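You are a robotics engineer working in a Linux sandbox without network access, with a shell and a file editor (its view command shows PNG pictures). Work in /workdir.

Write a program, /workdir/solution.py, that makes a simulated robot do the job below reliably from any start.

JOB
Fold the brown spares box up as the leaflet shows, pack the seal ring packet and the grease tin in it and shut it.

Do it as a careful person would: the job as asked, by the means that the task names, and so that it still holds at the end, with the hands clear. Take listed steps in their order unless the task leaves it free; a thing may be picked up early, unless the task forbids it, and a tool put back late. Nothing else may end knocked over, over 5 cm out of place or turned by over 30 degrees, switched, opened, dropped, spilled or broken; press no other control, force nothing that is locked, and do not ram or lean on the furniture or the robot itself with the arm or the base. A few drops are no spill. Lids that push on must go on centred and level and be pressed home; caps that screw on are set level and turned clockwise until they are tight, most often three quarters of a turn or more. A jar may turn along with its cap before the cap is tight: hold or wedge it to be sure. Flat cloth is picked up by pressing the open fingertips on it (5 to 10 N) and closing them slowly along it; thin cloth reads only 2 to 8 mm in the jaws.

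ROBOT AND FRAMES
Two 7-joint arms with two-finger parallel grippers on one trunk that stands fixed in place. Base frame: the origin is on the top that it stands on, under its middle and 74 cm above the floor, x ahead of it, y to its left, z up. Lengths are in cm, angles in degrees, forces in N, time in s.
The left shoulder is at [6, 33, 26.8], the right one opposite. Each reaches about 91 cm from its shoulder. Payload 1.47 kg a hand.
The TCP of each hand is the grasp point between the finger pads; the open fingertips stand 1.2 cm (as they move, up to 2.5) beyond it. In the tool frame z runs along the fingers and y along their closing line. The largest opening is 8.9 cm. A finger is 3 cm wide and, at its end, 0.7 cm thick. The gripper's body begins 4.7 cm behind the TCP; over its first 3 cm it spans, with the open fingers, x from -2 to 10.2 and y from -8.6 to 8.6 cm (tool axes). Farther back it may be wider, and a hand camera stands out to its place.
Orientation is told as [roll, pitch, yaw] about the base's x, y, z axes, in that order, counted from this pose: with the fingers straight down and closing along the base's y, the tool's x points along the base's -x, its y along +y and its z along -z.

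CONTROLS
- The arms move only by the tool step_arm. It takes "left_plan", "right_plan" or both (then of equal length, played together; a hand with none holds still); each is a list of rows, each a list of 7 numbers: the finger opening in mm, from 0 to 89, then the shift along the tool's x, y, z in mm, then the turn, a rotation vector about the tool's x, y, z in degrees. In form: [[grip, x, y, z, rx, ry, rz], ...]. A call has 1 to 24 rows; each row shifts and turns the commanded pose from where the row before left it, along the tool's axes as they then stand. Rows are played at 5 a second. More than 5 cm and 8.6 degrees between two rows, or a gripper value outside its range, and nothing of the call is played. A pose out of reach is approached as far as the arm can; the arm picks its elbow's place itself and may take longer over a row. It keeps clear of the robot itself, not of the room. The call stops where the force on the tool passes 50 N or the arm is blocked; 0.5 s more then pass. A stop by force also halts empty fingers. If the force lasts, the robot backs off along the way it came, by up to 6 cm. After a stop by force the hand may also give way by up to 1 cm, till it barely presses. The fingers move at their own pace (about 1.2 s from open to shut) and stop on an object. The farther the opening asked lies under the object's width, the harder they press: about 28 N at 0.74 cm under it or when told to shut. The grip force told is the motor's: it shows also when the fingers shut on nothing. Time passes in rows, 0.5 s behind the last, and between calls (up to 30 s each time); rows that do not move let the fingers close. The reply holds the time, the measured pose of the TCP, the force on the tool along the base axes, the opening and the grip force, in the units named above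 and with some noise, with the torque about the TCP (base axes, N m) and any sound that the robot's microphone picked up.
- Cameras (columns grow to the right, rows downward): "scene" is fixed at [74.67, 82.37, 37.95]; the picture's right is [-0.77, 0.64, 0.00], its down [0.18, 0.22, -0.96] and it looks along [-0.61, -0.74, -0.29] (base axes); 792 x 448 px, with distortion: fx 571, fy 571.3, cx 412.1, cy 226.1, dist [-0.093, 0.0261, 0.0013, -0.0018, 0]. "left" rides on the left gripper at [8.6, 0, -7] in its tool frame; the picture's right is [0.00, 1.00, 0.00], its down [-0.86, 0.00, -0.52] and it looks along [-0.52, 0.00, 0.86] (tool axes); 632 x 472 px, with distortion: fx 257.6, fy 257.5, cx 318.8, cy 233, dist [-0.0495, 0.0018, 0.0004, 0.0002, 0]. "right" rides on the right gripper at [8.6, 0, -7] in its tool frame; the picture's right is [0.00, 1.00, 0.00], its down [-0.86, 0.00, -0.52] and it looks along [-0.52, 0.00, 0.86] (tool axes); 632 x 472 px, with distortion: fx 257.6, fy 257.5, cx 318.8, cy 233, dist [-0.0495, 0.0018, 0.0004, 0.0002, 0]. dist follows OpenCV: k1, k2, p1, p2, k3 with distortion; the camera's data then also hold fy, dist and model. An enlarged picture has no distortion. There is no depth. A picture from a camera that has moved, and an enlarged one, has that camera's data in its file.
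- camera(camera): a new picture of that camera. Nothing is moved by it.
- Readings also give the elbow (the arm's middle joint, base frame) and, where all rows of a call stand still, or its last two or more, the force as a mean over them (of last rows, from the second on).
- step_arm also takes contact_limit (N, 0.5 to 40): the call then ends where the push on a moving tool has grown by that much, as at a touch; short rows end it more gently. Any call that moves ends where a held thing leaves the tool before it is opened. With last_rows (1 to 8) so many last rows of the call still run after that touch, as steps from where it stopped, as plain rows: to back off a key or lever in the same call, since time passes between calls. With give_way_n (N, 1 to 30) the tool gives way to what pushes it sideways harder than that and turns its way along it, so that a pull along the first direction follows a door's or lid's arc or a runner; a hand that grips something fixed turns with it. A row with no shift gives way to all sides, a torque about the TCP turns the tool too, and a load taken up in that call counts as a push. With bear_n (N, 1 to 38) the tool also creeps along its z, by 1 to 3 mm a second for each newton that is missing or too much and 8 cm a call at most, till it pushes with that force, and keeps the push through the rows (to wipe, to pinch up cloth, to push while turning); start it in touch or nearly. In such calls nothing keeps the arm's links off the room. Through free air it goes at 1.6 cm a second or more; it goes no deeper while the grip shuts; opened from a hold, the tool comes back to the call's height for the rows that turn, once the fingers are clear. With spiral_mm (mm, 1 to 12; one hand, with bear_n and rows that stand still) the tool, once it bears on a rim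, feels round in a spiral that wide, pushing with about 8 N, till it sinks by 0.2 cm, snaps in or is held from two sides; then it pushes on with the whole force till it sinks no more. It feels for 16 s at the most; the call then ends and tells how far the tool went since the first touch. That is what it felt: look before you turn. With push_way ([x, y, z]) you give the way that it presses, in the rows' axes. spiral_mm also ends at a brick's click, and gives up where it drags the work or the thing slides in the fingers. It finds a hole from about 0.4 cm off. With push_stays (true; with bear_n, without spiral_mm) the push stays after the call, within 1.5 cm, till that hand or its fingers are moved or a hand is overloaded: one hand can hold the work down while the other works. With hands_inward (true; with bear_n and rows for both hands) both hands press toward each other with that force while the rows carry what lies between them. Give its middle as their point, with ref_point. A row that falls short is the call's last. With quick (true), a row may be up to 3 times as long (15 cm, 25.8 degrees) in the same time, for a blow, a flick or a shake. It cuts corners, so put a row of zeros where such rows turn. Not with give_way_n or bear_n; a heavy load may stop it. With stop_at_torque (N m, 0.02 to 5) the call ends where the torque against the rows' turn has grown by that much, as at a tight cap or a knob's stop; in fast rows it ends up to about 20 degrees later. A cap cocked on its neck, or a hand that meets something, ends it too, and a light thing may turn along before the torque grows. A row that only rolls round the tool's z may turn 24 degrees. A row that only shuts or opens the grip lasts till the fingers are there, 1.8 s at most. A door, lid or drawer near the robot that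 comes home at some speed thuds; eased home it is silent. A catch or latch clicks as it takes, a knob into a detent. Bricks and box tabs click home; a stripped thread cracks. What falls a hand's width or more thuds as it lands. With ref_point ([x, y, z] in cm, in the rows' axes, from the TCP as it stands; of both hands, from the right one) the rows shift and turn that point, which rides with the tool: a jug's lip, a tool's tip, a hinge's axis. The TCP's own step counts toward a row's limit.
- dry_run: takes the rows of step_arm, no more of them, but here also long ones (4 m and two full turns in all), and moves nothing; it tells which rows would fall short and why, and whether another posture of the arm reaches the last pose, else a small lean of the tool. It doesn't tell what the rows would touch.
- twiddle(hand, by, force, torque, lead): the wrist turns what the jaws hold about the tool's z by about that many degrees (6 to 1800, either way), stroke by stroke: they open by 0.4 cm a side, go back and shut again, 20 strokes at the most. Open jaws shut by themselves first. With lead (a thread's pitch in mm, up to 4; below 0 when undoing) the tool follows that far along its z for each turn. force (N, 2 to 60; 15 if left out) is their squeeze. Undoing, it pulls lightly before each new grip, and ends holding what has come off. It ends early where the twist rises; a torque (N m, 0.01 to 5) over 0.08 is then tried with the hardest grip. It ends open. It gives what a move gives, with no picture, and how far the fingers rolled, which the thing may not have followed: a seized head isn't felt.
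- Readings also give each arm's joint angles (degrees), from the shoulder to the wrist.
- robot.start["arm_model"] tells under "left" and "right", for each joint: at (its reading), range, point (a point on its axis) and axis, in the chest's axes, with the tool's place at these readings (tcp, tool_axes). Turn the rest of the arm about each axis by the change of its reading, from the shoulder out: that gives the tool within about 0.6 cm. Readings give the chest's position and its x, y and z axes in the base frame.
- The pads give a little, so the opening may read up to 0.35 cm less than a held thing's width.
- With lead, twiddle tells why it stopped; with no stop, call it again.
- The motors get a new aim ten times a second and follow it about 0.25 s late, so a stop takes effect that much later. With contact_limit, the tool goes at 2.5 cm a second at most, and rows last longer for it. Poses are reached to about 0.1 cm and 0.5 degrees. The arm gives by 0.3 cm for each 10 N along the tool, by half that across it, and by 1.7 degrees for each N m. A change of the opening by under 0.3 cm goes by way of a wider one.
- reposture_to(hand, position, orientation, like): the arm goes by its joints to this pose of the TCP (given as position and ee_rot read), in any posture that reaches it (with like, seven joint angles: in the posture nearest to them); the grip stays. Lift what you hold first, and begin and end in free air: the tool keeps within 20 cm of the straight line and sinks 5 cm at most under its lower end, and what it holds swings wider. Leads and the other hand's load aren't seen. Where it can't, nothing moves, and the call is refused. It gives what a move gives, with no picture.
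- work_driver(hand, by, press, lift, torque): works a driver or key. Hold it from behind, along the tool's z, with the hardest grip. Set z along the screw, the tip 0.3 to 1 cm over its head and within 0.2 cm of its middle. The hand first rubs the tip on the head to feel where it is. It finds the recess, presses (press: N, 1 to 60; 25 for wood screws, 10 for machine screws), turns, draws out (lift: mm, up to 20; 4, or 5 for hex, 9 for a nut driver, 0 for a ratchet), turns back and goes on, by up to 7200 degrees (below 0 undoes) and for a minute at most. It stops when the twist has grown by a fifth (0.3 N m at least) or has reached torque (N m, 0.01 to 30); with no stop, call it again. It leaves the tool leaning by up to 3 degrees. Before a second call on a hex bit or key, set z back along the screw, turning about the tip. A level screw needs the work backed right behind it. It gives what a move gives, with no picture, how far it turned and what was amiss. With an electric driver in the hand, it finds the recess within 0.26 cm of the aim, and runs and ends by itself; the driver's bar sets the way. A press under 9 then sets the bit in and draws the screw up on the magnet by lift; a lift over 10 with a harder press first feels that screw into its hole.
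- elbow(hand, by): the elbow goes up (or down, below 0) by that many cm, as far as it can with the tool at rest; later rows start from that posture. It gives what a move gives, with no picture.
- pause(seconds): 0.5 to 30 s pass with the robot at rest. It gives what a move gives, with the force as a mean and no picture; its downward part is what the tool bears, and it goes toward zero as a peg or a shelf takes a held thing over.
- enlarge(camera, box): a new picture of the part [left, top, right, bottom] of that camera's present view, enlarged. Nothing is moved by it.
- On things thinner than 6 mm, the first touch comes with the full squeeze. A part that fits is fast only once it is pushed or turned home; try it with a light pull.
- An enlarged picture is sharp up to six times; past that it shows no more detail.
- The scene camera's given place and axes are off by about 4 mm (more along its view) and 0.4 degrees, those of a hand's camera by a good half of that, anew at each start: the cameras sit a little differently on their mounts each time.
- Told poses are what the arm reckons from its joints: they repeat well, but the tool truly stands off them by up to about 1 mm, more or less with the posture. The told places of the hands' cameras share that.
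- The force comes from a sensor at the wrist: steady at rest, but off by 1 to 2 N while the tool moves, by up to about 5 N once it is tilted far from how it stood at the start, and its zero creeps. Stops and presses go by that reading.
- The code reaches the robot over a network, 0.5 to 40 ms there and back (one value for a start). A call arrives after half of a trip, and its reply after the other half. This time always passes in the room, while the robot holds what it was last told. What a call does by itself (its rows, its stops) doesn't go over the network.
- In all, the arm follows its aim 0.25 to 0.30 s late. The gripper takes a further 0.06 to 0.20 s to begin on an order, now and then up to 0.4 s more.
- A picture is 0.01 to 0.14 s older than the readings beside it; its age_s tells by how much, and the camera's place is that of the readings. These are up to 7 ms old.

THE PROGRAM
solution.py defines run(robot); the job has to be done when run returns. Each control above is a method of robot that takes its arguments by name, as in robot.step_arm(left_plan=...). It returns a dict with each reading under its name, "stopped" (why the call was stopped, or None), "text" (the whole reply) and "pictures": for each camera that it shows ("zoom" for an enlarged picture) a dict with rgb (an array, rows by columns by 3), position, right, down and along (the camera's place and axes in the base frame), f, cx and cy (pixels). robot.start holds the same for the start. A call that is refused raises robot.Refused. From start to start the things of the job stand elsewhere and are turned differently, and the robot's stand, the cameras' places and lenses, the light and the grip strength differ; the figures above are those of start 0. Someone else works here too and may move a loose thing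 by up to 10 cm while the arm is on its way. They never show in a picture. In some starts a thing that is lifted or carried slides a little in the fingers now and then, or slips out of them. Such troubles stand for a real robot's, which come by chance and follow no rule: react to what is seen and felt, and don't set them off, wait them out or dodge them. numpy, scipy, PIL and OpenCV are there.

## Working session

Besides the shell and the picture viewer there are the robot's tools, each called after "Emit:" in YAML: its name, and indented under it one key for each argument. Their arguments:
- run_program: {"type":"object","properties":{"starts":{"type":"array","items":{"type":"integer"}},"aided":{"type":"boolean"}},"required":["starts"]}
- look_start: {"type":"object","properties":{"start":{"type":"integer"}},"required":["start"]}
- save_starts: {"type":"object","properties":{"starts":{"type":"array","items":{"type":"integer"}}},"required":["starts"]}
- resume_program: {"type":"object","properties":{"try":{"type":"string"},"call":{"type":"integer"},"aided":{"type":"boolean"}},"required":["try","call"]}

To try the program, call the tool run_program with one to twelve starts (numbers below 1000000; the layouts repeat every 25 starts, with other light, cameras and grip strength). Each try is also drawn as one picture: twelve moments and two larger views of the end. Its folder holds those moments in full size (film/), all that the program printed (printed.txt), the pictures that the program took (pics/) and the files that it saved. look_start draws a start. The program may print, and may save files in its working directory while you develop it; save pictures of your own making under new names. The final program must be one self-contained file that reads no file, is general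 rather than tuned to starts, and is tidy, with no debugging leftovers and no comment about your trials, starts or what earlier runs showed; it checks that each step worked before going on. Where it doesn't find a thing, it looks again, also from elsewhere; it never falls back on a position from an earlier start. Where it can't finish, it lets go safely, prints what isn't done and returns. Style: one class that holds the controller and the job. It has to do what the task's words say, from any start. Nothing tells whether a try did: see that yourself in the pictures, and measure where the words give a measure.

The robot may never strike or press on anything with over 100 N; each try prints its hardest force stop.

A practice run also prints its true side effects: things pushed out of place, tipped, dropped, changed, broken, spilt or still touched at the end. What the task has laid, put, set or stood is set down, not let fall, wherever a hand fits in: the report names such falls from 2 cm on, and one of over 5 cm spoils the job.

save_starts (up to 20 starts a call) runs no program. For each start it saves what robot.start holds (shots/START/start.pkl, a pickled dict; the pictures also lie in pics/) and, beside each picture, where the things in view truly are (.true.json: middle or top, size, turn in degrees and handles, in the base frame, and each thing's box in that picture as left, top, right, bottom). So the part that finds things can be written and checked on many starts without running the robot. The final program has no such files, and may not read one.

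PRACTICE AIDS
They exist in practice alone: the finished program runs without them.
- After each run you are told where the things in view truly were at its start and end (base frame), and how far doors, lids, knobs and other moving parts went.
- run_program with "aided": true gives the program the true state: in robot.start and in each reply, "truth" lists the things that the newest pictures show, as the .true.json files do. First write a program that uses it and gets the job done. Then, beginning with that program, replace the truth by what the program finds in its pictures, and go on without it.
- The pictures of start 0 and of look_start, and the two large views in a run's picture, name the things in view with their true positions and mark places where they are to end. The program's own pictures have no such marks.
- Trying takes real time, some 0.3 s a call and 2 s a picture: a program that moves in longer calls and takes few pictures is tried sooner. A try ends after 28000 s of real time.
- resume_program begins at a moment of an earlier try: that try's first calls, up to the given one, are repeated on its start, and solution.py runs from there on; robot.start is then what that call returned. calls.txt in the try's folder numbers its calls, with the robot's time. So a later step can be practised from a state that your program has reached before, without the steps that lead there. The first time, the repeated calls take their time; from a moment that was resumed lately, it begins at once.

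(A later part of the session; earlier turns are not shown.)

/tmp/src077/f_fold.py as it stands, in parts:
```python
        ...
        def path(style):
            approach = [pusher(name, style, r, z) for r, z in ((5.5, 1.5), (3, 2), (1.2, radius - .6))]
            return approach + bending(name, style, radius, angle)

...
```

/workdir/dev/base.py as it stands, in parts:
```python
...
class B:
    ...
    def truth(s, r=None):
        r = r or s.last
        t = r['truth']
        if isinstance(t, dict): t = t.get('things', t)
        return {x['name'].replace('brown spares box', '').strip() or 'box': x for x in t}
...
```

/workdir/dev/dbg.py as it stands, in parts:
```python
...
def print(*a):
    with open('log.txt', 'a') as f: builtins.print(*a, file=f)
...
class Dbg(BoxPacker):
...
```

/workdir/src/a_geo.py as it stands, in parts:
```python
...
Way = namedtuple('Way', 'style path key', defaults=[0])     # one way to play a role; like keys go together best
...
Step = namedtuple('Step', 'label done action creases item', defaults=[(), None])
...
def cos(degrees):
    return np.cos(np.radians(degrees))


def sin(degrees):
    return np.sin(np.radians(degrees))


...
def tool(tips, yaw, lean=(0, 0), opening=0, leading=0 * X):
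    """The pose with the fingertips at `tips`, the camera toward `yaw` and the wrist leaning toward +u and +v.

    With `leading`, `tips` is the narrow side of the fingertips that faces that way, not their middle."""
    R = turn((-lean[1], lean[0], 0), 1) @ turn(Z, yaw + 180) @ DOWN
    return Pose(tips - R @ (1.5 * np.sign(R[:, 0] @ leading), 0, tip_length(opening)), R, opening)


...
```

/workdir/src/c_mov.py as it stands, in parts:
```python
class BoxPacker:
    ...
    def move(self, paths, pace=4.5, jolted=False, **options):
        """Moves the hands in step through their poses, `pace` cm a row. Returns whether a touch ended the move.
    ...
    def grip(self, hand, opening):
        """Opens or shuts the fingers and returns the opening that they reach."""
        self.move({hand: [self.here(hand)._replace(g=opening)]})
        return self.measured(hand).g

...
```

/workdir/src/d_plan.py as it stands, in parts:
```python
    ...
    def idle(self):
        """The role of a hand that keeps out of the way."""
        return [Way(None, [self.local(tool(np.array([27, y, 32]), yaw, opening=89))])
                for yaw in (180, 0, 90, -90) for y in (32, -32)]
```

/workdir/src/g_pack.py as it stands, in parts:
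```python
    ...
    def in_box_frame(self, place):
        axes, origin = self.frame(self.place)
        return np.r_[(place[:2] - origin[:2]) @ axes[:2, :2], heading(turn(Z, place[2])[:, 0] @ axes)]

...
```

Emit:
run_program:
  starts: [45]
  aided: true

```text
start 45: the program ran to its end; ended at 244 s after 160 calls; force stops 0; side effects: sb seals was dropped, not set down; seal ring packet was let fall 6 cm into its place; picture: runs/079_start45/film.png
truly, at the start (base frame, cm): brown spares box middle [19.4, -10.0, 0.2], turned -2.0 degrees; seal ring packet middle [18.4, -51.5, 0.9], turned 145.0 degrees; brown spares box inside top [19.4, -9.9, 0.3], turned -2.0 degrees; grease tin middle [25.7, -36.9, 0.9], turned 155.0 degrees; brown spares box right side middle [31.2, -10.5, 0.2], turned to 0.0 degrees (shut 90.0, open 0.0); brown spares box right back ear middle [31.7, 1.8, 0.2], turned to 0.0 degrees (shut 90.0, open 0.0); brown spares box right front ear middle [30.8, -22.7, 0.2], turned to -0.0 degrees (shut 90.0, open 0.0); brown spares box right lid wing middle [31.1, 14.0, 0.2], turned to 0.0 degrees (shut 90.0, open 0.0); brown spares box back wall middle [19.9, 2.3, 0.2], turned to -0.0 degrees (shut 90.0, open 0.0); brown spares box front wall middle [19.0, -22.4, 0.2], turned to -0.0 degrees (shut 90.0, open 0.0); marker pen middle [-15.0, -54.0, 0.9], turned 110.0 degrees; parts bin middle [-19.0, -91.0, 6.3], turned 90.0 degrees; brown spares box wall top middle [18.9, -25.3, 0.2], turned to -0.0 degrees (shut 90.0, open 0.0); brown spares box lid middle [20.3, 14.1, 0.2], turned to 0.0 degrees (shut 90.0, open 0.0); brown spares box inner wall middle [18.8, -28.3, 0.2], turned to -0.0 degrees (shut 90.0, open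 0.0)
truly, at the end (base frame, cm): brown spares box middle [19.4, -10.0, 0.2], turned -2.0 degrees; seal ring packet middle [19.9, -53.9, 0.9], turned 142.0 degrees; brown spares box inside top [19.4, -9.9, 0.3], turned -2.0 degrees; grease tin middle [25.7, -36.9, 0.9], turned 155.0 degrees; brown spares box lid middle [20.3, 14.1, 0.2], turned to 0.0 degrees (shut 90.0, open 0.0); brown spares box left front ear middle [7.2, -21.9, 0.2], turned to -0.0 degrees (shut 90.0, open 0.0); brown spares box left side middle [7.6, -9.6, 0.2], turned to 0.0 degrees (shut 90.0, open 0.0); brown spares box right lid wing middle [31.1, 14.0, 0.2], turned to 0.0 degrees (shut 90.0, open 0.0); brown spares box front wall middle [19.0, -22.4, 0.2], turned to -0.0 degrees (shut 90.0, open 0.0); brown spares box back wall middle [19.9, 2.3, 0.2], turned to -0.0 degrees (shut 90.0, open 0.0); brown spares box wall top middle [18.9, -25.3, 0.2], turned to -0.0 degrees (shut 90.0, open 0.0); brown spares box inner wall middle [18.8, -28.3, 0.2], turned to -0.0 degrees (shut 90.0, open 0.0); brown spares box right back ear middle [31.7, 1.8, 0.2], turned to 0.0 degrees (shut 90.0, open 0.0); brown spares box left lid wing middle [9.5, 14.8, 0.2], turned to 0.0 degrees (shut 90.0, open 0.0); brown spares box lid flap middle [20.7, 25.4, 0.2], turned to 0.0 degrees (shut 90.0, open 0.0); brown spares box left back ear middle [8.1, 2.6, 0.2], turned to 0.0 degrees (shut 90.0, open 0.0)
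truly, parts that move: brown spares box right side turns from 90 (shut) to 0 (open) degrees: 0 at the start, 0 to 0 on the way, 0 at the end; brown spares box right back ear turns from 90 (shut) to 0 (open) degrees: 0 at the start, 0 to 0 on the way, 0 at the end; brown spares box right front ear turns from 90 (shut) to 0 (open) degrees: -0 at the start, -0 to -0 on the way, -0 at the end; brown spares box right lid wing turns from 90 (shut) to 0 (open) degrees: 0 at the start, 0 to 0 on the way, 0 at the end; brown spares box back wall turns from 90 (shut) to 0 (open) degrees: -0 at the start, -0 to -0 on the way, -0 at the end; brown spares box front wall turns from 90 (shut) to 0 (open) degrees: -0 at the start, -0 to -0 on the way, -0 at the end; brown spares box wall top turns from 90 (shut) to 0 (open) degrees: -0 at the start, -0 to -0 on the way, -0 at the end; brown spares box lid turns from 90 (shut) to 0 (open) degrees: 0 at the start, 0 to 0 on the way, 0 at the end
```

```bash
cd /workdir && cat > dev/x_edge.py <<'E'
def _steps(s):
    n='seal ring packet'; tilts=[1,2,3]
    def stand():
        T=s.robot.truth[n]; st=s.in_box_frame(np.r_[T['centre'][:2],T['yaw']]); ways=[]
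        for yaw,sg in product((st[2]+90,st[2]-90),(1,-1)):
            P=lambda z,l: tool(np.r_[st[:2],z],yaw,(l*cos(yaw),l*sin(yaw)),89)
            ways.append(Way(None,[P(1.3,45*sg-5),P(6,45*sg-5),P(6,-45*sg-5),P(3.1,-45*sg-5)]))
        part,_=yield [ways,s.idle()]
        tilts.pop(0); s.count[s.label]=0; h=part.hand; s.move({h:part.path[:1]},.3); s.grip(h,78); s.move({h:[p._replace(g=78) for p in part.path[1:]]},1); s.grip(h,89)
        s.items[n]=None; s.slipped.add(n)
    def standing_():
        s.up=getattr(s,'up',False) or s.robot.truth[n]['centre'][2]>2 or not tilts; print(s.robot.truth[n]['centre']); return s.up
    return [Step('drop',standing_,stand,item=n),Step('park',lambda:n not in s.slipped,partial(s.carry,n,lambda:[np.array([0,0,y]) for y in (0,90)]),item=n)]
Dbg.steps=_steps
E
bash dev/mk none "" dev/x_edge.py
```

```text
(no output)
```

Emit:
run_program:
  starts: [45]
  aided: true

```text
start 45: the program ran to its end; ended at 267 s after 173 calls; force stops 0; side effects: none; picture: runs/080_start45/film.png
truly, at the start (base frame, cm): brown spares box middle [19.4, -10.0, 0.2], turned -2.0 degrees; seal ring packet middle [18.4, -51.5, 0.9], turned 145.0 degrees; brown spares box inside top [19.4, -9.9, 0.3], turned -2.0 degrees; grease tin middle [25.7, -36.9, 0.9], turned 155.0 degrees; brown spares box right side middle [31.2, -10.5, 0.2], turned to 0.0 degrees (shut 90.0, open 0.0); brown spares box right back ear middle [31.7, 1.8, 0.2], turned to 0.0 degrees (shut 90.0, open 0.0); brown spares box right front ear middle [30.8, -22.7, 0.2], turned to -0.0 degrees (shut 90.0, open 0.0); brown spares box right lid wing middle [31.1, 14.0, 0.2], turned to 0.0 degrees (shut 90.0, open 0.0); brown spares box back wall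 middle [19.9, 2.3, 0.2], turned to -0.0 degrees (shut 90.0, open 0.0); brown spares box front wall middle [19.0, -22.4, 0.2], turned to -0.0 degrees (shut 90.0, open 0.0); marker pen middle [-15.0, -54.0, 0.9], turned 110.0 degrees; parts bin middle [-19.0, -91.0, 6.3], turned 90.0 degrees; brown spares box wall top middle [18.9, -25.3, 0.2], turned to -0.0 degrees (shut 90.0, open 0.0); brown spares box lid middle [20.3, 14.1, 0.2], turned to 0.0 degrees (shut 90.0, open 0.0); brown spares box inner wall middle [18.8, -28.3, 0.2], turned to -0.0 degrees (shut 90.0, open 0.0)
truly, at the end (base frame, cm): brown spares box middle [19.4, -10.0, 0.2], turned -2.0 degrees; seal ring packet middle [19.7, -9.7, 1.2], turned 88.0 degrees; brown spares box inside top [19.4, -9.9, 0.3], turned -2.0 degrees; grease tin middle [25.7, -36.9, 0.9], turned 155.0 degrees; brown spares box lid middle [20.3, 14.1, 0.2], turned to -0.0 degrees (shut 90.0, open 0.0); brown spares box front wall middle [19.0, -22.4, 0.2], turned to -0.0 degrees (shut 90.0, open 0.0); brown spares box left lid wing middle [9.5, 14.8, 0.2], turned to -0.0 degrees (shut 90.0, open 0.0); brown spares box wall top middle [18.9, -25.3, 0.2], turned to -0.0 degrees (shut 90.0, open 0.0); brown spares box back wall middle [19.9, 2.3, 0.2], turned to 0.0 degrees (shut 90.0, open 0.0); brown spares box right front ear middle [30.8, -22.7, 0.2], turned to 0.0 degrees (shut 90.0, open 0.0); brown spares box right side middle [31.2, -10.5, 0.2], turned to 0.0 degrees (shut 90.0, open 0.0); brown spares box inner wall middle [18.8, -28.3, 0.2], turned to -0.0 degrees (shut 90.0, open 0.0); brown spares box right lid wing middle [31.1, 14.0, 0.2], turned to 0.0 degrees (shut 90.0, open 0.0); brown spares box left back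 ear middle [8.1, 2.6, 0.2], turned to 0.0 degrees (shut 90.0, open 0.0); brown spares box lid flap middle [20.7, 25.4, 0.2], turned to 0.0 degrees (shut 90.0, open 0.0); brown spares box left front ear middle [7.2, -21.8, 0.2], turned to -0.0 degrees (shut 90.0, open 0.0)
truly, parts that move: brown spares box right side turns from 90 (shut) to 0 (open) degrees: 0 at the start, 0 to 0 on the way, 0 at the end; brown spares box right back ear turns from 90 (shut) to 0 (open) degrees: 0 at the start, 0 to 0 on the way, 0 at the end; brown spares box right front ear turns from 90 (shut) to 0 (open) degrees: -0 at the start, -0 to -0 on the way, 0 at the end; brown spares box right lid wing turns from 90 (shut) to 0 (open) degrees: 0 at the start, 0 to 0 on the way, 0 at the end; brown spares box back wall turns from 90 (shut) to 0 (open) degrees: -0 at the start, -0 to -0 on the way, 0 at the end; brown spares box front wall turns from 90 (shut) to 0 (open) degrees: -0 at the start, -0 to -0 on the way, -0 at the end; brown spares box wall top turns from 90 (shut) to 0 (open) degrees: -0 at the start, -0 to -0 on the way, -0 at the end; brown spares box lid turns from 90 (shut) to 0 (open) degrees: 0 at the start, 0 to 0 on the way, -0 at the end
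```

```bash
cd /workdir && uniq runs/080_start45/log.txt | cut -c1-170 | tail -50
```

```text
     . 51 r[0.1 0.3 0.4] g88.7  [-0.1  0.1 -0.4]
  #57 t94 [ 19.5 -10.   -1.9] err [0.1 0.1 0.4]  s[ 1.2 -2.1]
[25.4, -51.1, 2.6]
PARK
  room 2.8 [('r', None), ('l', None)]
  disturbed 68 [0. 0. 0.] [-2.8  1.2  6. ]
     . 69 l[-0.1 -0.1 -0.1] r[0.3 0.3 0.1] g88.7  [-0.1 -0.1 -0.4]
     . 70 l[-0.2 -0.1  0. ] r[ 0.4  0.  -0.1] g88.7 g75.6  [-0.1 -0.1 -0.4]
  room -0.3 [('r', array([ 0,  0, 90])), ('l', None)]
     . 77 l[-0.1  0.3 -0.1] r[-0.   0.3 -0.2] g75.6 g88.7  [-0.1 -0.1 -0.4]
     . 80 r[ 0.4 -0.3  0.5] g75.6  [-0.1 -0.1 -0.4]
     . 81 r[ 0.4 -0.6  0.2] g17.7  [-0.1 -0.1 -0.4]
     . 82 r[ 0.5 -0.4  0.3] g29.4  [-0.1 -0.1 -0.4]
     . 83 r[0.1 0.  0. ] g29.4  [-0.1 -0.1 -0.4]
Trying to park: the grasp failed.
  #91 t146 [ 19.6 -10.1  -1.8] err [ 0.2 -0.   0.5] 
[21.8, -56.3, 0.9]
PARK
  room -0.5 [('r', array([ 0,  0, 90])), ('l', None)]
  disturbed 101 [0. 0. 0.] [-5.   5.8  0. ]
     . 102 l[ 0.2 -0.3 -0.1] r[ 0.2 -0.2  0.2] g88.7 g76.3  [-0.2  0.  -0.5]
     . 103 l[ 0.  -0.2 -0.3] r[0.2 0.  0.3] g88.7  [-0.2  0.  -0.5]
  room 2.8 [('r', None), ('l', None)]
     . 109 l[-0.1 -0.9  0. ] r[ 0.2 -0.1  0. ] g88.7  [-0.2  0.  -0.5]
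     . 112 r[0.9 0.1 1. ]  [-0.2  0.  -0.5]
     . 113 r[-0.6 -0.8  3.2]  [-0.2  0.  -0.5]
     . 114 r[-0.1  0.6  5.9]  [-0.2  0.  -0.5]
     . 115 r[0.  0.  5.2]  [-0.2  0.  -0.5]
  #123 t193 [ 19.6 -10.1  -1.8] err [ 0.2 -0.   0.5] 
[23.5, -50.1, 0.9]
PARK
  room 2.8 [('r', None), ('l', None)]
     . 134 r[-0.1 -0.2 -0.1]  [-0.2  0.  -0.5]
     . 135 r[-0.3 -0.1  3.1]  [-0.2  0.  -0.5]
     . 136 r[-1.1  0.2  6.5]  [-0.2  0.  -0.5]
     . 137 r[-0.8 -0.4  5.6]  [-0.2  0.  -0.5]
  #145 t222 [ 19.6 -10.1  -1.9] err [ 0.2 -0.   0.4] 
[29.9, -47.5, 0.9]
PARK
  room 1.6 [('r', array([ 0,  0, 90])), ('l', None)]
     . 158 r[-0.1 -0.1  0.2] g76.0  [-0.2  0.  -0.4]
     . 159 r[-0.1  0.2  2.9] g51.2  [-0.2  0.  -0.4]
     . 160 r[-0.2 -0.3  0.5] g51.2  [-0.2  0.  -0.4]
     . 161 r[-0.3  0.2  0. ] g51.2  [-0.2  0.  -0.4]
     . 162 r[-0.5 -0.4  0.3] g51.2  [-0.2  0.  -0.4]
     . 163 r[-0.2  0.1  0. ] g63.2  [-0.2  0.  -0.4]
  #173 t267 [ 19.6 -10.2  -1.9] err [ 0.2 -0.1  0.4] 
[19.7, -9.7, 1.2]
The box is folded, packed and shut.
END t267 real 314 cpu 21
```

```bash
cd /workdir && bash dev/mk; rm -rf /tmp/src081; cp -r src /tmp/src081
```

```text
(no output)
```

Emit:
run_program:
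  starts: [83,115,120,100,107,112,121,124]
  aided: true

```text
start 83: the program ran to its end; ended at 1150 s after 705 calls; force stops 0; side effects: none; picture: runs/081_start83/film.png
truly, at the start (base frame, cm): brown spares box middle [17.2, 16.4, 0.2], turned 7.0 degrees; seal ring packet middle [10.9, -20.2, 0.9], turned -171.0 degrees; brown spares box inside top [17.1, 16.6, 0.3], turned 7.0 degrees; grease tin middle [3.7, -10.4, 0.9], turned 94.0 degrees; brown spares box right back ear middle [27.3, 30.0, 0.2], turned to 0.0 degrees (shut 90.0, open 0.0); brown spares box right side middle [28.9, 17.9, 0.2], turned to 0.0 degrees (shut 90.0, open 0.0); brown spares box right front ear middle [30.4, 5.7, 0.2], turned to -0.0 degrees (shut 90.0, open 0.0); brown spares box right lid wing middle [24.8, 42.0, 0.2], turned to 0.0 degrees (shut 90.0, open 0.0); brown spares box inner wall middle [19.5, -1.7, 0.2], turned to -0.0 degrees (shut 90.0, open 0.0); brown spares box wall top middle [19.1, 1.2, 0.2], turned to -0.0 degrees (shut 90.0, open 0.0); brown spares box front wall middle [18.7, 4.2, 0.2], turned to -0.0 degrees (shut 90.0, open 0.0); brown spares box back wall middle [15.6, 28.6, 0.2], turned to -0.0 degrees (shut 90.0, open 0.0); brown spares box lid middle [14.1, 40.3, 0.2], turned to 0.0 degrees (shut 90.0, open 0.0)
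truly, at the end (base frame, cm): brown spares box inside top [24.6, -6.1, 0.3], turned -12.0 degrees; brown spares box wall top middle [22.6, -15.4, 5.5], turned to 81.0 degrees (shut 90.0, open 0.0); brown spares box lid middle [24.7, -5.6, 5.2], turned to 93.7 degrees (shut 90.0, open 0.0); brown spares box inner wall middle [22.6, -15.0, 2.9], turned to 98.1 degrees (shut 90.0, open 0.0); brown spares box front wall middle [22.5, -15.7, 2.8], turned to 89.5 degrees (shut 90.0, open 0.0); brown spares box lid flap middle [22.7, -14.6, 2.7], turned to 86.2 degrees (shut 90.0, open 0.0); brown spares box left lid wing middle [16.3, -4.1, 3.1], turned to 94.0 degrees (shut 90.0, open 0.0); brown spares box left side middle [15.6, -4.3, 2.8], turned to 89.7 degrees (shut 90.0, open 0.0); brown spares box right front ear middle [28.6, -16.7, 2.8], turned to 89.6 degrees (shut 90.0, open 0.0); brown spares box back wall middle [26.6, 3.3, 2.8], turned to 88.0 degrees (shut 90.0, open 0.0); brown spares box right lid wing middle [33.1, -7.7, 3.1], turned to 90.1 degrees (shut 90.0, open 0.0); brown spares box right side middle [33.5, -8.2, 2.8], turned to 89.8 degrees (shut 90.0, open 0.0)
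truly, parts that move: brown spares box right back ear turns from 90 (shut) to 0 (open) degrees: 0 at the start, -24.8 to 164.4 on the way, 92.4 at the end; brown spares box right side turns from 90 (shut) to 0 (open) degrees: 0 at the start, 0 to 145.3 on the way, 89.8 at the end; brown spares box right front ear turns from 90 (shut) to 0 (open) degrees: -0 at the start, -24.9 to 151.9 on the way, 89.6 at the end; brown spares box right lid wing turns from 90 (shut) to 0 (open) degrees: 0 at the start, 0 to 160.5 on the way, 90.1 at the end; brown spares box inner wall turns from 90 (shut) to 0 (open) degrees: -0 at the start, -0 to 109.5 on the way, 98.1 at the end; brown spares box wall top turns from 90 (shut) to 0 (open) degrees: -0 at the start, -0.2 to 96.8 on the way, 81 at the end; brown spares box front wall turns from 90 (shut) to 0 (open) degrees: -0 at the start, -0 to 90.5 on the way, 89.5 at the end; brown spares box back wall turns from 90 (shut) to 0 (open) degrees: -0 at the start, -0.2 to 90.6 on the way, 88 at the end

start 115: the program ran to its end; ended at 1432 s after 831 calls; force stops 0; side effects: none; picture: runs/081_start115/film.png
truly, at the start (base frame, cm): brown spares box middle [11.2, -15.7, 0.2], turned 2.0 degrees; seal ring packet middle [18.9, -43.7, 0.9], turned 54.0 degrees; brown spares box inside top [11.2, -15.5, 0.3], turned 2.0 degrees; grease tin middle [7.6, -53.0, 0.9], turned 102.0 degrees; brown spares box right back ear middle [22.5, -3.0, 0.2], turned to 0.0 degrees (shut 90.0, open 0.0); brown spares box right side middle [23.0, -15.2, 0.2], turned to 0.0 degrees (shut 90.0, open 0.0); brown spares box right lid wing middle [21.0, 9.2, 0.2], turned to 0.0 degrees (shut 90.0, open 0.0); brown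 spares box right front ear middle [23.5, -27.5, 0.2], turned to -0.0 degrees (shut 90.0, open 0.0); brown spares box back wall middle [10.7, -3.4, 0.2], turned to -0.0 degrees (shut 90.0, open 0.0)
truly, at the end (base frame, cm): brown spares box inside top [21.0, 0.4, 0.3], turned -12.0 degrees; brown spares box wall top middle [19.0, -8.9, 5.5], turned to 81.3 degrees (shut 90.0, open 0.0); brown spares box lid middle [21.1, 0.9, 5.1], turned to 94.3 degrees (shut 90.0, open 0.0); brown spares box left lid wing middle [12.7, 2.4, 3.0], turned to 94.6 degrees (shut 90.0, open 0.0); brown spares box left side middle [12.0, 2.1, 2.8], turned to 89.6 degrees (shut 90.0, open 0.0); brown spares box inner wall middle [19.0, -8.6, 2.9], turned to 97.8 degrees (shut 90.0, open 0.0); brown spares box front wall middle [18.9, -9.3, 2.8], turned to 89.5 degrees (shut 90.0, open 0.0); brown spares box lid flap middle [19.1, -8.1, 2.6], turned to 85.5 degrees (shut 90.0, open 0.0); brown spares box back wall middle [23.0, 9.7, 2.8], turned to 87.8 degrees (shut 90.0, open 0.0); brown spares box right lid wing middle [29.5, -1.2, 3.0], turned to 90.1 degrees (shut 90.0, open 0.0); brown spares box right side middle [29.9, -1.7, 2.8], turned to 90.0 degrees (shut 90.0, open 0.0)
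truly, parts that move: brown spares box right back ear turns from 90 (shut) to 0 (open) degrees: 0 at the start, -21.5 to 165.2 on the way, 90 at the end; brown spares box right side turns from 90 (shut) to 0 (open) degrees: 0 at the start, 0 to 144 on the way, 90 at the end; brown spares box right lid wing turns from 90 (shut) to 0 (open) degrees: 0 at the start, 0 to 160.9 on the way, 90.1 at the end; brown spares box right front ear turns from 90 (shut) to 0 (open) degrees: -0 at the start, -21.5 to 152.2 on the way, 89.6 at the end; brown spares box back wall turns from 90 (shut) to 0 (open) degrees: -0 at the start, -2.3 to 90.6 on the way, 87.8 at the end; brown spares box lid flap turns from 90 (shut) to 0 (open) degrees: 0 at the start, 0 to 132.7 on the way, 85.5 at the end; brown spares box lid turns from 90 (shut) to 0 (open) degrees: 0 at the start, -3.2 to 94.3 on the way, 94.3 at the end; brown spares box front wall turns from 90 (shut) to 0 (open) degrees: -0 at the start, -0 to 90.5 on the way, 89.5 at the end

start 120: the program ran to its end; ended at 1102 s after 637 calls; force stops 0; side effects: none; picture: runs/081_start120/film.png
truly, at the start (base frame, cm): brown spares box middle [19.4, -10.0, 0.2], turned -2.0 degrees; seal ring packet middle [18.4, -51.5, 0.9], turned 145.0 degrees; brown spares box inside top [19.4, -9.9, 0.3], turned -2.0 degrees; grease tin middle [25.7, -36.9, 0.9], turned 155.0 degrees; brown spares box right back ear middle [31.7, 1.8, 0.2], turned to 0.0 degrees (shut 90.0, open 0.0); brown spares box right side middle [31.2, -10.5, 0.2], turned to 0.0 degrees (shut 90.0, open 0.0); brown spares box right lid wing middle [31.1, 14.0, 0.2], turned to 0.0 degrees (shut 90.0, open 0.0); brown spares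 box right front ear middle [30.8, -22.7, 0.2], turned to -0.0 degrees (shut 90.0, open 0.0); brown spares box back wall middle [19.9, 2.3, 0.2], turned to -0.0 degrees (shut 90.0, open 0.0); brown spares box lid middle [20.3, 14.1, 0.2], turned to 0.0 degrees (shut 90.0, open 0.0); parts bin middle [-19.0, -91.0, 6.3], turned 90.0 degrees; marker pen middle [-15.0, -54.0, 0.9], turned 110.0 degrees; brown spares box front wall middle [19.0, -22.4, 0.2], turned to -0.0 degrees (shut 90.0, open 0.0)
truly, at the end (base frame, cm): brown spares box inside top [24.1, -7.3, 0.3], turned -10.0 degrees; brown spares box wall top middle [22.5, -16.7, 5.5], turned to 80.8 degrees (shut 90.0, open 0.0); brown spares box lid middle [24.1, -6.8, 5.1], turned to 94.1 degrees (shut 90.0, open 0.0); brown spares box inner wall middle [22.5, -16.3, 3.0], turned to 98.4 degrees (shut 90.0, open 0.0); brown spares box front wall middle [22.4, -17.0, 2.8], turned to 89.5 degrees (shut 90.0, open 0.0); brown spares box lid flap middle [22.6, -15.9, 2.6], turned to 85.8 degrees (shut 90.0, open 0.0); brown spares box left lid wing middle [15.7, -5.6, 3.0], turned to 94.2 degrees (shut 90.0, open 0.0); brown spares box left side middle [15.0, -5.9, 2.8], turned to 89.7 degrees (shut 90.0, open 0.0); brown spares box right lid wing middle [32.7, -8.5, 3.0], turned to 90.0 degrees (shut 90.0, open 0.0); brown spares box right side middle [33.1, -9.0, 2.8], turned to 89.7 degrees (shut 90.0, open 0.0); brown spares box back wall middle [25.7, 2.2, 2.8], turned to 87.9 degrees (shut 90.0, open 0.0); leaflet middle [-20.7, -9.1, 13.3], turned 92.0 degrees
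truly, parts that move: brown spares box right back ear turns from 90 (shut) to 0 (open) degrees: 0 at the start, -25.3 to 167.1 on the way, 90.7 at the end; brown spares box right side turns from 90 (shut) to 0 (open) degrees: 0 at the start, 0 to 145.4 on the way, 89.7 at the end; brown spares box right lid wing turns from 90 (shut) to 0 (open) degrees: 0 at the start, 0 to 162.2 on the way, 90 at the end; brown spares box right front ear turns from 90 (shut) to 0 (open) degrees: -0 at the start, -25.3 to 146.2 on the way, 89.6 at the end; brown spares box back wall turns from 90 (shut) to 0 (open) degrees: -0 at the start, -2 to 90.6 on the way, 87.9 at the end; brown spares box lid turns from 90 (shut) to 0 (open) degrees: 0 at the start, -2.7 to 94.1 on the way, 94.1 at the end; brown spares box front wall turns from 90 (shut) to 0 (open) degrees: -0 at the start, -0 to 90.5 on the way, 89.5 at the end; brown spares box lid flap turns from 90 (shut) to 0 (open) degrees: 0 at the start, 0 to 132.8 on the way, 85.8 at the end

start 100: the program ran to its end; ended at 1076 s after 649 calls; force stops 0; side effects: none; picture: runs/081_start100/film.png
truly, at the start (base frame, cm): brown spares box middle [18.3, 13.9, 0.2], turned 12.0 degrees; seal ring packet middle [23.2, -24.3, 0.9], turned -33.0 degrees; brown spares box inside top [18.3, 14.1, 0.3], turned 12.0 degrees; grease tin middle [13.3, -19.0, 0.9], turned -20.0 degrees; brown spares box right side middle [29.9, 16.4, 0.2], turned to 0.0 degrees (shut 90.0, open 0.0); brown spares box right back ear middle [27.3, 28.4, 0.2], turned to 0.0 degrees (shut 90.0, open 0.0); brown spares box right front ear middle [32.4, 4.4, 0.2], turned to -0.0 degrees (shut 90.0, open 0.0); brown spares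 box inner wall middle [22.2, -3.9, 0.2], turned to -0.0 degrees (shut 90.0, open 0.0); brown spares box wall top middle [21.5, -1.1, 0.2], turned to -0.0 degrees (shut 90.0, open 0.0); brown spares box front wall middle [20.9, 1.8, 0.2], turned to -0.0 degrees (shut 90.0, open 0.0); brown spares box back wall middle [15.7, 25.9, 0.2], turned to -0.0 degrees (shut 90.0, open 0.0); brown spares box right lid wing middle [23.7, 40.1, 0.2], turned to 0.0 degrees (shut 90.0, open 0.0); brown spares box left front ear middle [9.4, -0.6, 0.2], turned to -0.0 degrees (shut 90.0, open 0.0)
truly, at the end (base frame, cm): brown spares box inside top [25.0, -3.4, 0.3], turned 2.0 degrees; brown spares box wall top middle [25.4, -12.9, 5.5], turned to 84.8 degrees (shut 90.0, open 0.0); brown spares box lid middle [25.0, -2.9, 5.1], turned to 93.8 degrees (shut 90.0, open 0.0); brown spares box left lid wing middle [16.5, -3.5, 3.0], turned to 94.1 degrees (shut 90.0, open 0.0); brown spares box left side middle [15.9, -3.9, 2.8], turned to 89.7 degrees (shut 90.0, open 0.0); brown spares box inner wall middle [25.4, -12.5, 2.9], turned to 94.4 degrees (shut 90.0, open 0.0); brown spares box front wall middle [25.4, -13.2, 2.8], turned to 89.5 degrees (shut 90.0, open 0.0); brown spares box lid flap middle [25.3, -12.1, 2.6], turned to 86.1 degrees (shut 90.0, open 0.0); brown spares box back wall middle [24.7, 6.2, 2.8], turned to 88.3 degrees (shut 90.0, open 0.0); brown spares box right lid wing middle [33.7, -2.9, 3.0], turned to 89.7 degrees (shut 90.0, open 0.0); brown spares box right side middle [34.2, -3.2, 2.8], turned to 89.7 degrees (shut 90.0, open 0.0)
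truly, parts that move: brown spares box right side turns from 90 (shut) to 0 (open) degrees: 0 at the start, 0 to 143.6 on the way, 89.7 at the end; brown spares box right back ear turns from 90 (shut) to 0 (open) degrees: 0 at the start, -20.3 to 166.2 on the way, 93.5 at the end; brown spares box right front ear turns from 90 (shut) to 0 (open) degrees: -0 at the start, -20.4 to 152.3 on the way, 89.6 at the end; brown spares box inner wall turns from 90 (shut) to 0 (open) degrees: -0 at the start, -0 to 103 on the way, 94.4 at the end; brown spares box wall top turns from 90 (shut) to 0 (open) degrees: -0 at the start, -0.2 to 97.2 on the way, 84.8 at the end; brown spares box front wall turns from 90 (shut) to 0 (open) degrees: -0 at the start, -0 to 90.5 on the way, 89.5 at the end; brown spares box back wall turns from 90 (shut) to 0 (open) degrees: -0 at the start, -0.6 to 90.6 on the way, 88.3 at the end; brown spares box right lid wing turns from 90 (shut) to 0 (open) degrees: 0 at the start, 0 to 161.1 on the way, 89.7 at the end

start 107: the program ran to its end; ended at 1300 s after 782 calls; force stops 0; side effects: none; picture: runs/081_start107/film.png
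truly, at the start (base frame, cm): brown spares box middle [13.4, 16.4, 0.2], turned 2.0 degrees; seal ring packet middle [13.9, -13.6, 0.9], turned 168.0 degrees; brown spares box inside top [13.4, 16.5, 0.3], turned 2.0 degrees; grease tin middle [14.7, -22.1, 0.9], turned -174.0 degrees; brown spares box right side middle [25.2, 16.7, 0.2], turned to 0.0 degrees (shut 90.0, open 0.0); brown spares box right front ear middle [25.6, 4.5, 0.2], turned to -0.0 degrees (shut 90.0, open 0.0); brown spares box right back ear middle [24.8, 29.0, 0.2], turned to 0.0 degrees (shut 90.0, open 0.0); brown spares box right lid wing middle [23.4, 41.2, 0.2], turned to 0.0 degrees (shut 90.0, open 0.0); brown spares box front wall middle [13.8, 4.0, 0.2], turned to -0.0 degrees (shut 90.0, open 0.0); brown spares box back wall middle [13.0, 28.7, 0.2], turned to -0.0 degrees (shut 90.0, open 0.0); brown spares box wall top middle [13.9, 1.0, 0.2], turned to -0.0 degrees (shut 90.0, open 0.0); brown spares box inner wall middle [14.0, -1.9, 0.2], turned to -0.0 degrees (shut 90.0, open 0.0)
truly, at the end (base frame, cm): brown spares box inside top [25.5, -6.3, 0.3], turned -5.0 degrees; brown spares box wall top middle [24.6, -15.8, 5.5], turned to 81.3 degrees (shut 90.0, open 0.0); brown spares box lid middle [25.5, -5.8, 5.2], turned to 93.8 degrees (shut 90.0, open 0.0); brown spares box left lid wing middle [17.0, -5.3, 3.1], turned to 94.3 degrees (shut 90.0, open 0.0); brown spares box left side middle [16.3, -5.6, 2.8], turned to 89.6 degrees (shut 90.0, open 0.0); brown spares box inner wall middle [24.6, -15.4, 2.9], turned to 97.9 degrees (shut 90.0, open 0.0); brown spares box front wall middle [24.6, -16.1, 2.8], turned to 89.5 degrees (shut 90.0, open 0.0); brown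 spares box lid flap middle [24.7, -15.0, 2.7], turned to 86.0 degrees (shut 90.0, open 0.0); brown spares box back wall middle [26.4, 3.3, 2.8], turned to 87.7 degrees (shut 90.0, open 0.0); brown spares box right lid wing middle [34.2, -6.9, 3.1], turned to 89.9 degrees (shut 90.0, open 0.0); brown spares box right side middle [34.6, -7.3, 2.8], turned to 89.6 degrees (shut 90.0, open 0.0)
truly, parts that move: brown spares box right side turns from 90 (shut) to 0 (open) degrees: 0 at the start, 0 to 143.9 on the way, 89.6 at the end; brown spares box right front ear turns from 90 (shut) to 0 (open) degrees: -0 at the start, -21.1 to 154.1 on the way, 89.6 at the end; brown spares box right back ear turns from 90 (shut) to 0 (open) degrees: 0 at the start, -21.1 to 159.9 on the way, 89.8 at the end; brown spares box right lid wing turns from 90 (shut) to 0 (open) degrees: 0 at the start, 0 to 161.8 on the way, 89.9 at the end; brown spares box front wall turns from 90 (shut) to 0 (open) degrees: -0 at the start, -0 to 90.6 on the way, 89.5 at the end; brown spares box back wall turns from 90 (shut) to 0 (open) degrees: -0 at the start, -2.4 to 90.6 on the way, 87.7 at the end; brown spares box wall top turns from 90 (shut) to 0 (open) degrees: -0 at the start, -0.2 to 96.4 on the way, 81.3 at the end; brown spares box inner wall turns from 90 (shut) to 0 (open) degrees: -0 at the start, -0 to 109.4 on the way, 97.9 at the end

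start 112: the program ran to its end; ended at 1046 s after 649 calls; force stops 0; side effects: none; picture: runs/081_start112/film.png
truly, at the start (base frame, cm): brown spares box middle [17.0, 12.5, 0.2], turned 12.0 degrees; seal ring packet middle [23.8, -17.8, 0.9], turned -8.0 degrees; brown spares box inside top [17.0, 12.7, 0.3], turned 12.0 degrees; grease tin middle [14.2, -21.4, 0.9], turned -93.0 degrees; brown spares box right side middle [28.6, 14.9, 0.2], turned to 0.0 degrees (shut 90.0, open 0.0); brown spares box right front ear middle [31.1, 2.9, 0.2], turned to -0.0 degrees (shut 90.0, open 0.0); brown spares box right back ear middle [26.1, 26.9, 0.2], turned to 0.0 degrees (shut 90.0, open 0.0); brown spares box front wall middle [19.6, 0.4, 0.2], turned to -0.0 degrees (shut 90.0, open 0.0); brown spares box inner wall middle [20.8, -5.4, 0.2], turned to -0.0 degrees (shut 90.0, open 0.0); brown spares box wall top middle [20.2, -2.5, 0.2], turned to -0.0 degrees (shut 90.0, open 0.0); brown spares box back wall middle [14.5, 24.6, 0.2], turned to -0.0 degrees (shut 90.0, open 0.0); brown spares box right lid wing middle [22.6, 38.7, 0.2], turned to 0.0 degrees (shut 90.0, open 0.0); brown spares box left side middle [5.5, 10.1, 0.2], turned to 0.0 degrees (shut 90.0, open 0.0); brown spares box left front ear middle [8.0, -1.9, 0.2], turned to -0.0 degrees (shut 90.0, open 0.0)
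truly, at the end (base frame, cm): brown spares box inside top [25.2, -6.4, 0.3], turned -12.0 degrees; brown spares box wall top middle [23.3, -15.7, 5.5], turned to 82.0 degrees (shut 90.0, open 0.0); brown spares box lid middle [25.3, -5.9, 5.2], turned to 93.4 degrees (shut 90.0, open 0.0); brown spares box inner wall middle [23.3, -15.4, 2.9], turned to 97.1 degrees (shut 90.0, open 0.0); brown spares box lid flap middle [23.4, -14.9, 2.8], turned to 86.5 degrees (shut 90.0, open 0.0); brown spares box front wall middle [23.2, -16.1, 2.8], turned to 89.5 degrees (shut 90.0, open 0.0); brown spares box right lid wing middle [33.8, -8.0, 3.1], turned to 89.9 degrees (shut 90.0, open 0.0); brown spares box right side middle [34.1, -8.4, 2.8], turned to 89.7 degrees (shut 90.0, open 0.0); brown spares box left lid wing middle [16.9, -4.5, 3.1], turned to 95.0 degrees (shut 90.0, open 0.0); brown spares box left side middle [16.2, -4.7, 2.8], turned to 89.7 degrees (shut 90.0, open 0.0); brown spares box back wall middle [27.1, 3.0, 2.8], turned to 88.1 degrees (shut 90.0, open 0.0)
truly, parts that move: brown spares box right side turns from 90 (shut) to 0 (open) degrees: 0 at the start, 0 to 144.7 on the way, 89.7 at the end; brown spares box right front ear turns from 90 (shut) to 0 (open) degrees: -0 at the start, -23.2 to 151.6 on the way, 89.6 at the end; brown spares box right back ear turns from 90 (shut) to 0 (open) degrees: 0 at the start, -23.2 to 163.5 on the way, 92.7 at the end; brown spares box front wall turns from 90 (shut) to 0 (open) degrees: -0 at the start, -0 to 90.6 on the way, 89.5 at the end; brown spares box inner wall turns from 90 (shut) to 0 (open) degrees: -0 at the start, -0 to 108.9 on the way, 97.1 at the end; brown spares box wall top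 turns from 90 (shut) to 0 (open) degrees: -0 at the start, -0 to 97.1 on the way, 82 at the end; brown spares box back wall turns from 90 (shut) to 0 (open) degrees: -0 at the start, -0.3 to 90.6 on the way, 88.1 at the end; brown spares box right lid wing turns from 90 (shut) to 0 (open) degrees: 0 at the start, 0 to 160.9 on the way, 89.9 at the end

start 121: the program ran to its end; ended at 1314 s after 802 calls; force stops 0; side effects: none; picture: runs/081_start121/film.png
truly, at the start (base frame, cm): brown spares box middle [17.1, 14.6, 0.2], turned 19.0 degrees; seal ring packet middle [25.9, -12.7, 0.9], turned 70.0 degrees; brown spares box inside top [17.0, 14.8, 0.3], turned 19.0 degrees; grease tin middle [16.2, -13.8, 0.9], turned 51.0 degrees; brown spares box right back ear middle [24.2, 30.0, 0.2], turned to 0.0 degrees (shut 90.0, open 0.0); brown spares box right side middle [28.2, 18.5, 0.2], turned to 0.0 degrees (shut 90.0, open 0.0); brown spares box right front ear middle [32.2, 6.9, 0.2], turned to -0.0 degrees (shut 90.0, open 0.0); brown spares box right lid wing middle [19.2, 41.3, 0.2], turned to 0.0 degrees (shut 90.0, open 0.0); brown spares box inner wall middle [23.0, -2.7, 0.2], turned to -0.0 degrees (shut 90.0, open 0.0); brown spares box wall top middle [22.1, 0.1, 0.2], turned to -0.0 degrees (shut 90.0, open 0.0); brown spares box front wall middle [21.1, 2.9, 0.2], turned to -0.0 degrees (shut 90.0, open 0.0); brown spares box back wall middle [13.0, 26.2, 0.2], turned to -0.0 degrees (shut 90.0, open 0.0); brown spares box lid middle [9.2, 37.4, 0.2], turned to 0.0 degrees (shut 90.0, open 0.0)
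truly, at the end (base frame, cm): brown spares box middle [24.8, -6.0, 0.2], turned -4.0 degrees; seal ring packet middle [26.8, -3.6, 1.2], turned 85.0 degrees; brown spares box inside top [24.8, -5.8, 0.3], turned -4.0 degrees; grease tin middle [19.8, -7.8, 1.2], turned 52.0 degrees; brown spares box wall top middle [24.1, -15.3, 5.5], turned to 80.7 degrees (shut 90.0, open 0.0); brown spares box right front ear middle [30.3, -15.8, 2.9], turned to 89.6 degrees (shut 90.0, open 0.0); brown spares box left lid wing middle [18.1, 19.0, 2.6], turned to 93.3 degrees (shut 90.0, open 0.0); brown spares box right side middle [34.0, -6.7, 2.8], turned to 88.7 degrees (shut 90.0, open 0.0); brown spares box inner wall middle [24.1, -14.9, 3.0], turned to 98.4 degrees (shut 90.0, open 0.0); brown spares box front wall middle [24.1, -15.6, 2.8], turned to 89.5 degrees (shut 90.0, open 0.0); brown spares box lid middle [26.6, 18.1, 0.5], turned to 2.2 degrees (shut 90.0, open 0.0); brown spares box lid flap middle [27.4, 27.8, 2.9], turned to 69.8 degrees (shut 90.0, open 0.0); brown spares box left back ear middle [19.2, 3.5, 2.9], turned to 95.2 degrees (shut 90.0, open 0.0); brown spares box right lid wing middle [35.0, 17.7, 2.6], turned to 97.6 degrees (shut 90.0, open 0.0); brown spares box left front ear middle [17.8, -14.8, 2.9], turned to 89.6 degrees (shut 90.0, open 0.0); brown spares box back wall middle [25.7, 6.3, 0.2], turned to 0.0 degrees (shut 90.0, open 0.0)
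truly, parts that move: brown spares box right back ear turns from 90 (shut) to 0 (open) degrees: 0 at the start, -24.4 to 162.7 on the way, 92.7 at the end; brown spares box right side turns from 90 (shut) to 0 (open) degrees: 0 at the start, 0 to 145.1 on the way, 88.7 at the end; brown spares box right front ear turns from 90 (shut) to 0 (open) degrees: -0 at the start, -24.4 to 149.4 on the way, 89.6 at the end; brown spares box right lid wing turns from 90 (shut) to 0 (open) degrees: 0 at the start, 0 to 162.9 on the way, 97.6 at the end; brown spares box inner wall turns from 90 (shut) to 0 (open) degrees: -0 at the start, -0 to 108.5 on the way, 98.4 at the end; brown spares box wall top turns from 90 (shut) to 0 (open) degrees: -0 at the start, -0.2 to 95.3 on the way, 80.7 at the end; brown spares box front wall turns from 90 (shut) to 0 (open) degrees: -0 at the start, -0 to 90.5 on the way, 89.5 at the end; brown spares box back wall turns from 90 (shut) to 0 (open) degrees: -0 at the start, -2.3 to 90.6 on the way, 0 at the end

start 124: the simulator could not run this start; take another
```

```bash
cd /workdir; grep -E "BUMP|DEV|Trying|blocked|Stopped|END" runs/081*/log.txt | cut -c15-190
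```

```text
100/log.txt:   DEV 416 left [  40.  -20.  -29.  117. -119.  -44. -114.] [  58.  -17.    7.  163.   29.  -55. -104.] [-40. -75.  57. 160. -37. -64.  -3.]
100/log.txt:Trying to fold the far wing: there is nothing firm under the fingers.
100/log.txt:END t1075 real 1195 cpu 62
107/log.txt:END t1300 real 1455 cpu 87
112/log.txt:Trying to set the seal ring packet aside: stopped in row 1 (right hand): the held thing left the tool; the commanded pose is now the measured one.
112/log.txt:END t1046 real 1218 cpu 67
115/log.txt:END t1432 real 1569 cpu 128
120/log.txt:   DEV 207 left [113. -35. -30. 133. 148. -78. -91.] [ 78. -26. -34. 160.  28. -48. -44.] [104. -37. -50. 157.  40. -56. -65.]
120/log.txt:END t1102 real 1231 cpu 84
121/log.txt:   DEV 671 right [ 87. -15. -12. 121. 161. -72. -94.] [  68.   -1.   14.  130.   34.  -42. -103.] [-24. -43.  71. 132. -25. -38. -15.]
121/log.txt:Trying to shut the lid: a wing does not go in.
121/log.txt:Trying to fold the near wing: the arms find no way there.
121/log.txt:Trying to fold the near wing: the arms find no way there.
121/log.txt:END t1314 real 1480 cpu 104
83/log.txt:   DEV 540 right [  84.   -6.    4.  122.   -5.   52. -114.] [ 61.  -1.  26. 132.   4.  34. -98.] [ 82.  -1.   4. 132.   3.  34. -97.]
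83/log.txt:END t1149 real 1287 cpu 73
```

```bash
cd /workdir && dev/f 081_start121 "SHUT THE LID" 1 50 | cut -c1-200; dev/f 081_start112 "SET THE SEAL" 1 24 | cut -c1-200;  dev/f 081_start100 "FOLD THE FAR WING" 1 12 | cut -c1-200
```

```text
SHUT THE LID
  room 2.8 [(l, (3, 0, 12)), (r, (3, 0, 0))]
  #666 t1089 [25. -3.2 -5.] err [-0.2 -0.2 -0.4] 
  disturbed 658 [0. 0. 0.]
   DEV 671 right [87. -15. -12. 121. 161. -72. -94.] [68. -1. 14. 130. 34. -42. -103.] [-24. -43. 71. 132. -25. -38. -15.]
  room 2.6 [(l, (3, 0, 12)), (r, (3, 0, 12))]
  #689 t1123 [25.1 -3.2 -5.] err [-0.1 -0.2 -0.4] 
  disturbed 679 [0.1 0. 0.]
  room 2.7 [(l, (3, 0, 0)), (r, (0, 0, 0))]
702 l[0.1 -0.2 0.1] r[0.3 0. 0.1] [0.1 0.2 0.4]
703 l[-0. 0.4 0.1] FL=90 [0.1 0.2 0.4]
704 l[0.5 3. 1.3] FL=92 [0.1 0.2 0.4]
705 l[0.5 3.9 -0.1] r[0.4 -3. 0.9] [0.1 0.2 0.4]
706 l[0.2 5.1 0.] r[0.1 -4. 0.8] [0.1 0.2 0.4]
707 l[0.2 4.9 -0.1] r[0.1 -4.1 0.8] [0.1 0.2 0.4]
708 l[-0.6 7. 3.4] r[0.1 -4.6 0.9] [0.1 0.2 0.4]
709 l[0.2 8.5 0.5] r[-0.2 -8. 2.] FL=89 [0.1 0.2 0.4]
710 l[0.5 8.4 0.5] r[-0.2 -7.9 1.9] [0.1 0.2 0.4]
711 l[0.5 8.3 0.4] r[-0.2 -7.9 1.9] [0.1 0.2 0.4]
712 l[0.3 7.2 0.3] r[-0.1 -7.8 2.] [0.1 0.2 0.4]
713 l[0.5 10.9 1.6] r[-0.5 -9.3 2.3] [0.1 0.2 0.4]
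714 l[1. 8.9 1.1] r[-0.4 -9.3 2.3] FL=87 [0.1 0.2 0.4]
715 l[0.6 6.6 0.7] r[-0.3 -8.4 1.7] [0.1 0.2 0.4]
716 l[0.8 12.2 2.9] r[-0.6 -10. 2.3] [0.1 0.2 0.4]
717 l[0.7 6.9 1.3] r[-0.5 -9.2 3.3] FL=85 [0.1 0.2 0.4]
718 l[1.2 12.4 4.2] r[-0.5 -9.8 2.4] L=1 [0.1 0.2 0.4]
719 l[0.9 9.4 3.] r[-0.6 -9.9 2.4] [0.1 0.2 0.4]
720 l[0.4 7.2 2.3] r[-0.1 -9.2 2.3] [0.1 0.2 0.4]
721 l[0.7 10.3 4.4] r[-0.2 -9.3 2.2] L=3 [0.1 0.2 0.4]
722 l[1.3 8.6 3.4] r[-0.2 -9.3 1.8] [0.1 0.2 0.4]
723 l[0.5 6.2 2.7] r[0. -8.1 1.4] [0.1 0.2 0.4]
   STOP 724 step_arm stopped in row 9 (left hand): the force on the tool changed by as much as was asked; the commanded pose now li l[-0.5 1.5 2.2]z22.5 r[0.5 0. 0.2]z6.0
724 l[-0.9 0.3 2.8] L=78 FL=77 fBE=94 [0.1 0.2 0.4]
Trying to shut the lid: a wing does not go in.
  #734 t1189 [25.1 -2.3 -3.4] err [-0.1 0.9 0.6] BW=29/4 L=30/30 FL=3/76
FOLD THE FAR WING
  leaflet err? [-8. 0. 0.]
  #752 t1221 [25.2 -2. -4.4] err [0.1 1.2 -0.4] 
  disturbed 742 [0.1 0.3 -1.]
  #769 t1252 [25.1 -3.1 -4.6] err [-0.1 0.1 -0.6] fG=110/90
  disturbed 760 [-0.1 -1.1 -0.2]
  room 1.2 [(r, (23.5, 180, -15)), (l)]
781 l[-0.6 0.7 1.2] [-0.3 -2.9 0.1]
782 l[-2.7 1. 12.7] FL=71 [-0.3 -2.9 0.1]
783 l[-2.9 -0.6 18.2] [-0.3 -2.9 0.1]
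784 l[-1.4 1.1 18.6] [-0.3 -2.9 0.1]
785 l[-1.5 0.9 18.7] r[2.3 -1.1 2.9] fG=163 [-0.3 -2.9 0.1]
787 l[-1.6 1. 18.6] r[-0.2 0.4 -0.1] fG=98 [-0.3 -2.9 0.1]
  leaflet err? [8. 0. 0.]
  #794 t1300 [24.6 -6.2 -4.4] err [-0.2 -0.2 0.2] BW=0/0 L=30/2 FL=3/70 fG=102/98
SET THE SEAL RING PACKET ASIDE
  room 2.8 [(r, array([-2.1, -43.4, 168.1])), (l)]
109 r[-0.5 0.1 0.2] g75.6 [0.1 -0.1 0.2]
110 r[-0.5 -0.2 0.7] g51.1 [0.1 -0.1 0.2]
111 r[-0.2 0.4 0.] g51.1 [0.1 -0.1 0.2]
   STOP 112 step_arm stopped in row 1 (right hand): the held thing left the tool; the commanded pose is now the measured one l[-0.1 -0.3 -0.2]z33.7 r[-0.2 0.5 -0.1]z8.0
112 r[0. 0.1 0.2] [0.1 -0.1 0.2]
Trying to set the seal ring packet aside: stopped in row 1 (right hand): the held thing left the tool; the commanded pose is now the measured one.
  #118 t208 [17.1 13. 11.9] err [-0.1 0.2 -0.2] 
MOVE THE BOX
  room 2.8 [(r), (l)]
129 r[0.2 -0.1 0.] g37.2 [0.1 -0.2 0.2]
130 r[-0.2 0.2 -0.2] g2.9 fS=90 [0.3 -0.1 0.2]
131 r[-0.2 -0.3 0.] g2.9 [7.7 -10.2 -11.9]
132 r[-0. -0.1 0.2] g36.7 fS=85 [7.7 -10.2 -11.9]
  #138 t233 [24.6 2.9 0.] err [-0.2 0.1 0.] 
  room 2.1 [(l, ((0, 0), 0.5, 225)), (r)]
151 r[0. 0.1 2.] [0.2 -0.1 0.]
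152 r[-1.2 -2. 8.] [0.2 -0.1 0.]
153 r[-1.6 -3.1 11.6] [0.2 -0.1 0.]
154 r[-1.9 -1.5 12.8] [0.2 -0.1 0.]
155 r[-2.1 -1.7 12.8] [0.2 -0.1 0.]
156 r[-0.9 -0.1 11.6] [0.2 -0.1 0.]
158 l[0.3 -0.3 0.3] r[-0.8 -0.5 11.9] nS=80 nFE=155 [0.2 -0.1 0.]
FOLD THE FAR WING
  room 2.2 [(l, (26, 0, 0)), (r)]
461 r[-0.3 -0.3 0.7] BW=1 [0. 0.3 0.1]
462 r[-0.8 -2.3 6.8] [0. 0.3 0.1]
463 r[-0.8 -5.2 12.9] [0. 0.4 0.1]
464 r[-1.3 -4.3 14.4] [0. 0.4 0.1]
465 r[-0.8 -4.5 17.3] [0. 0.4 0.1]
Trying to fold the far wing: there is nothing firm under the fingers.
  #472 t755 [25.2 -3.2 1.9] err [0.1 -0.2 0.2] 
FOLD THE FAR WING
  room 2.7 [(l, (28.5, 180, 15)), (r)]
485 r[-0.1 -0.1 1.4] [-0.1 0.2 -0.2]
```

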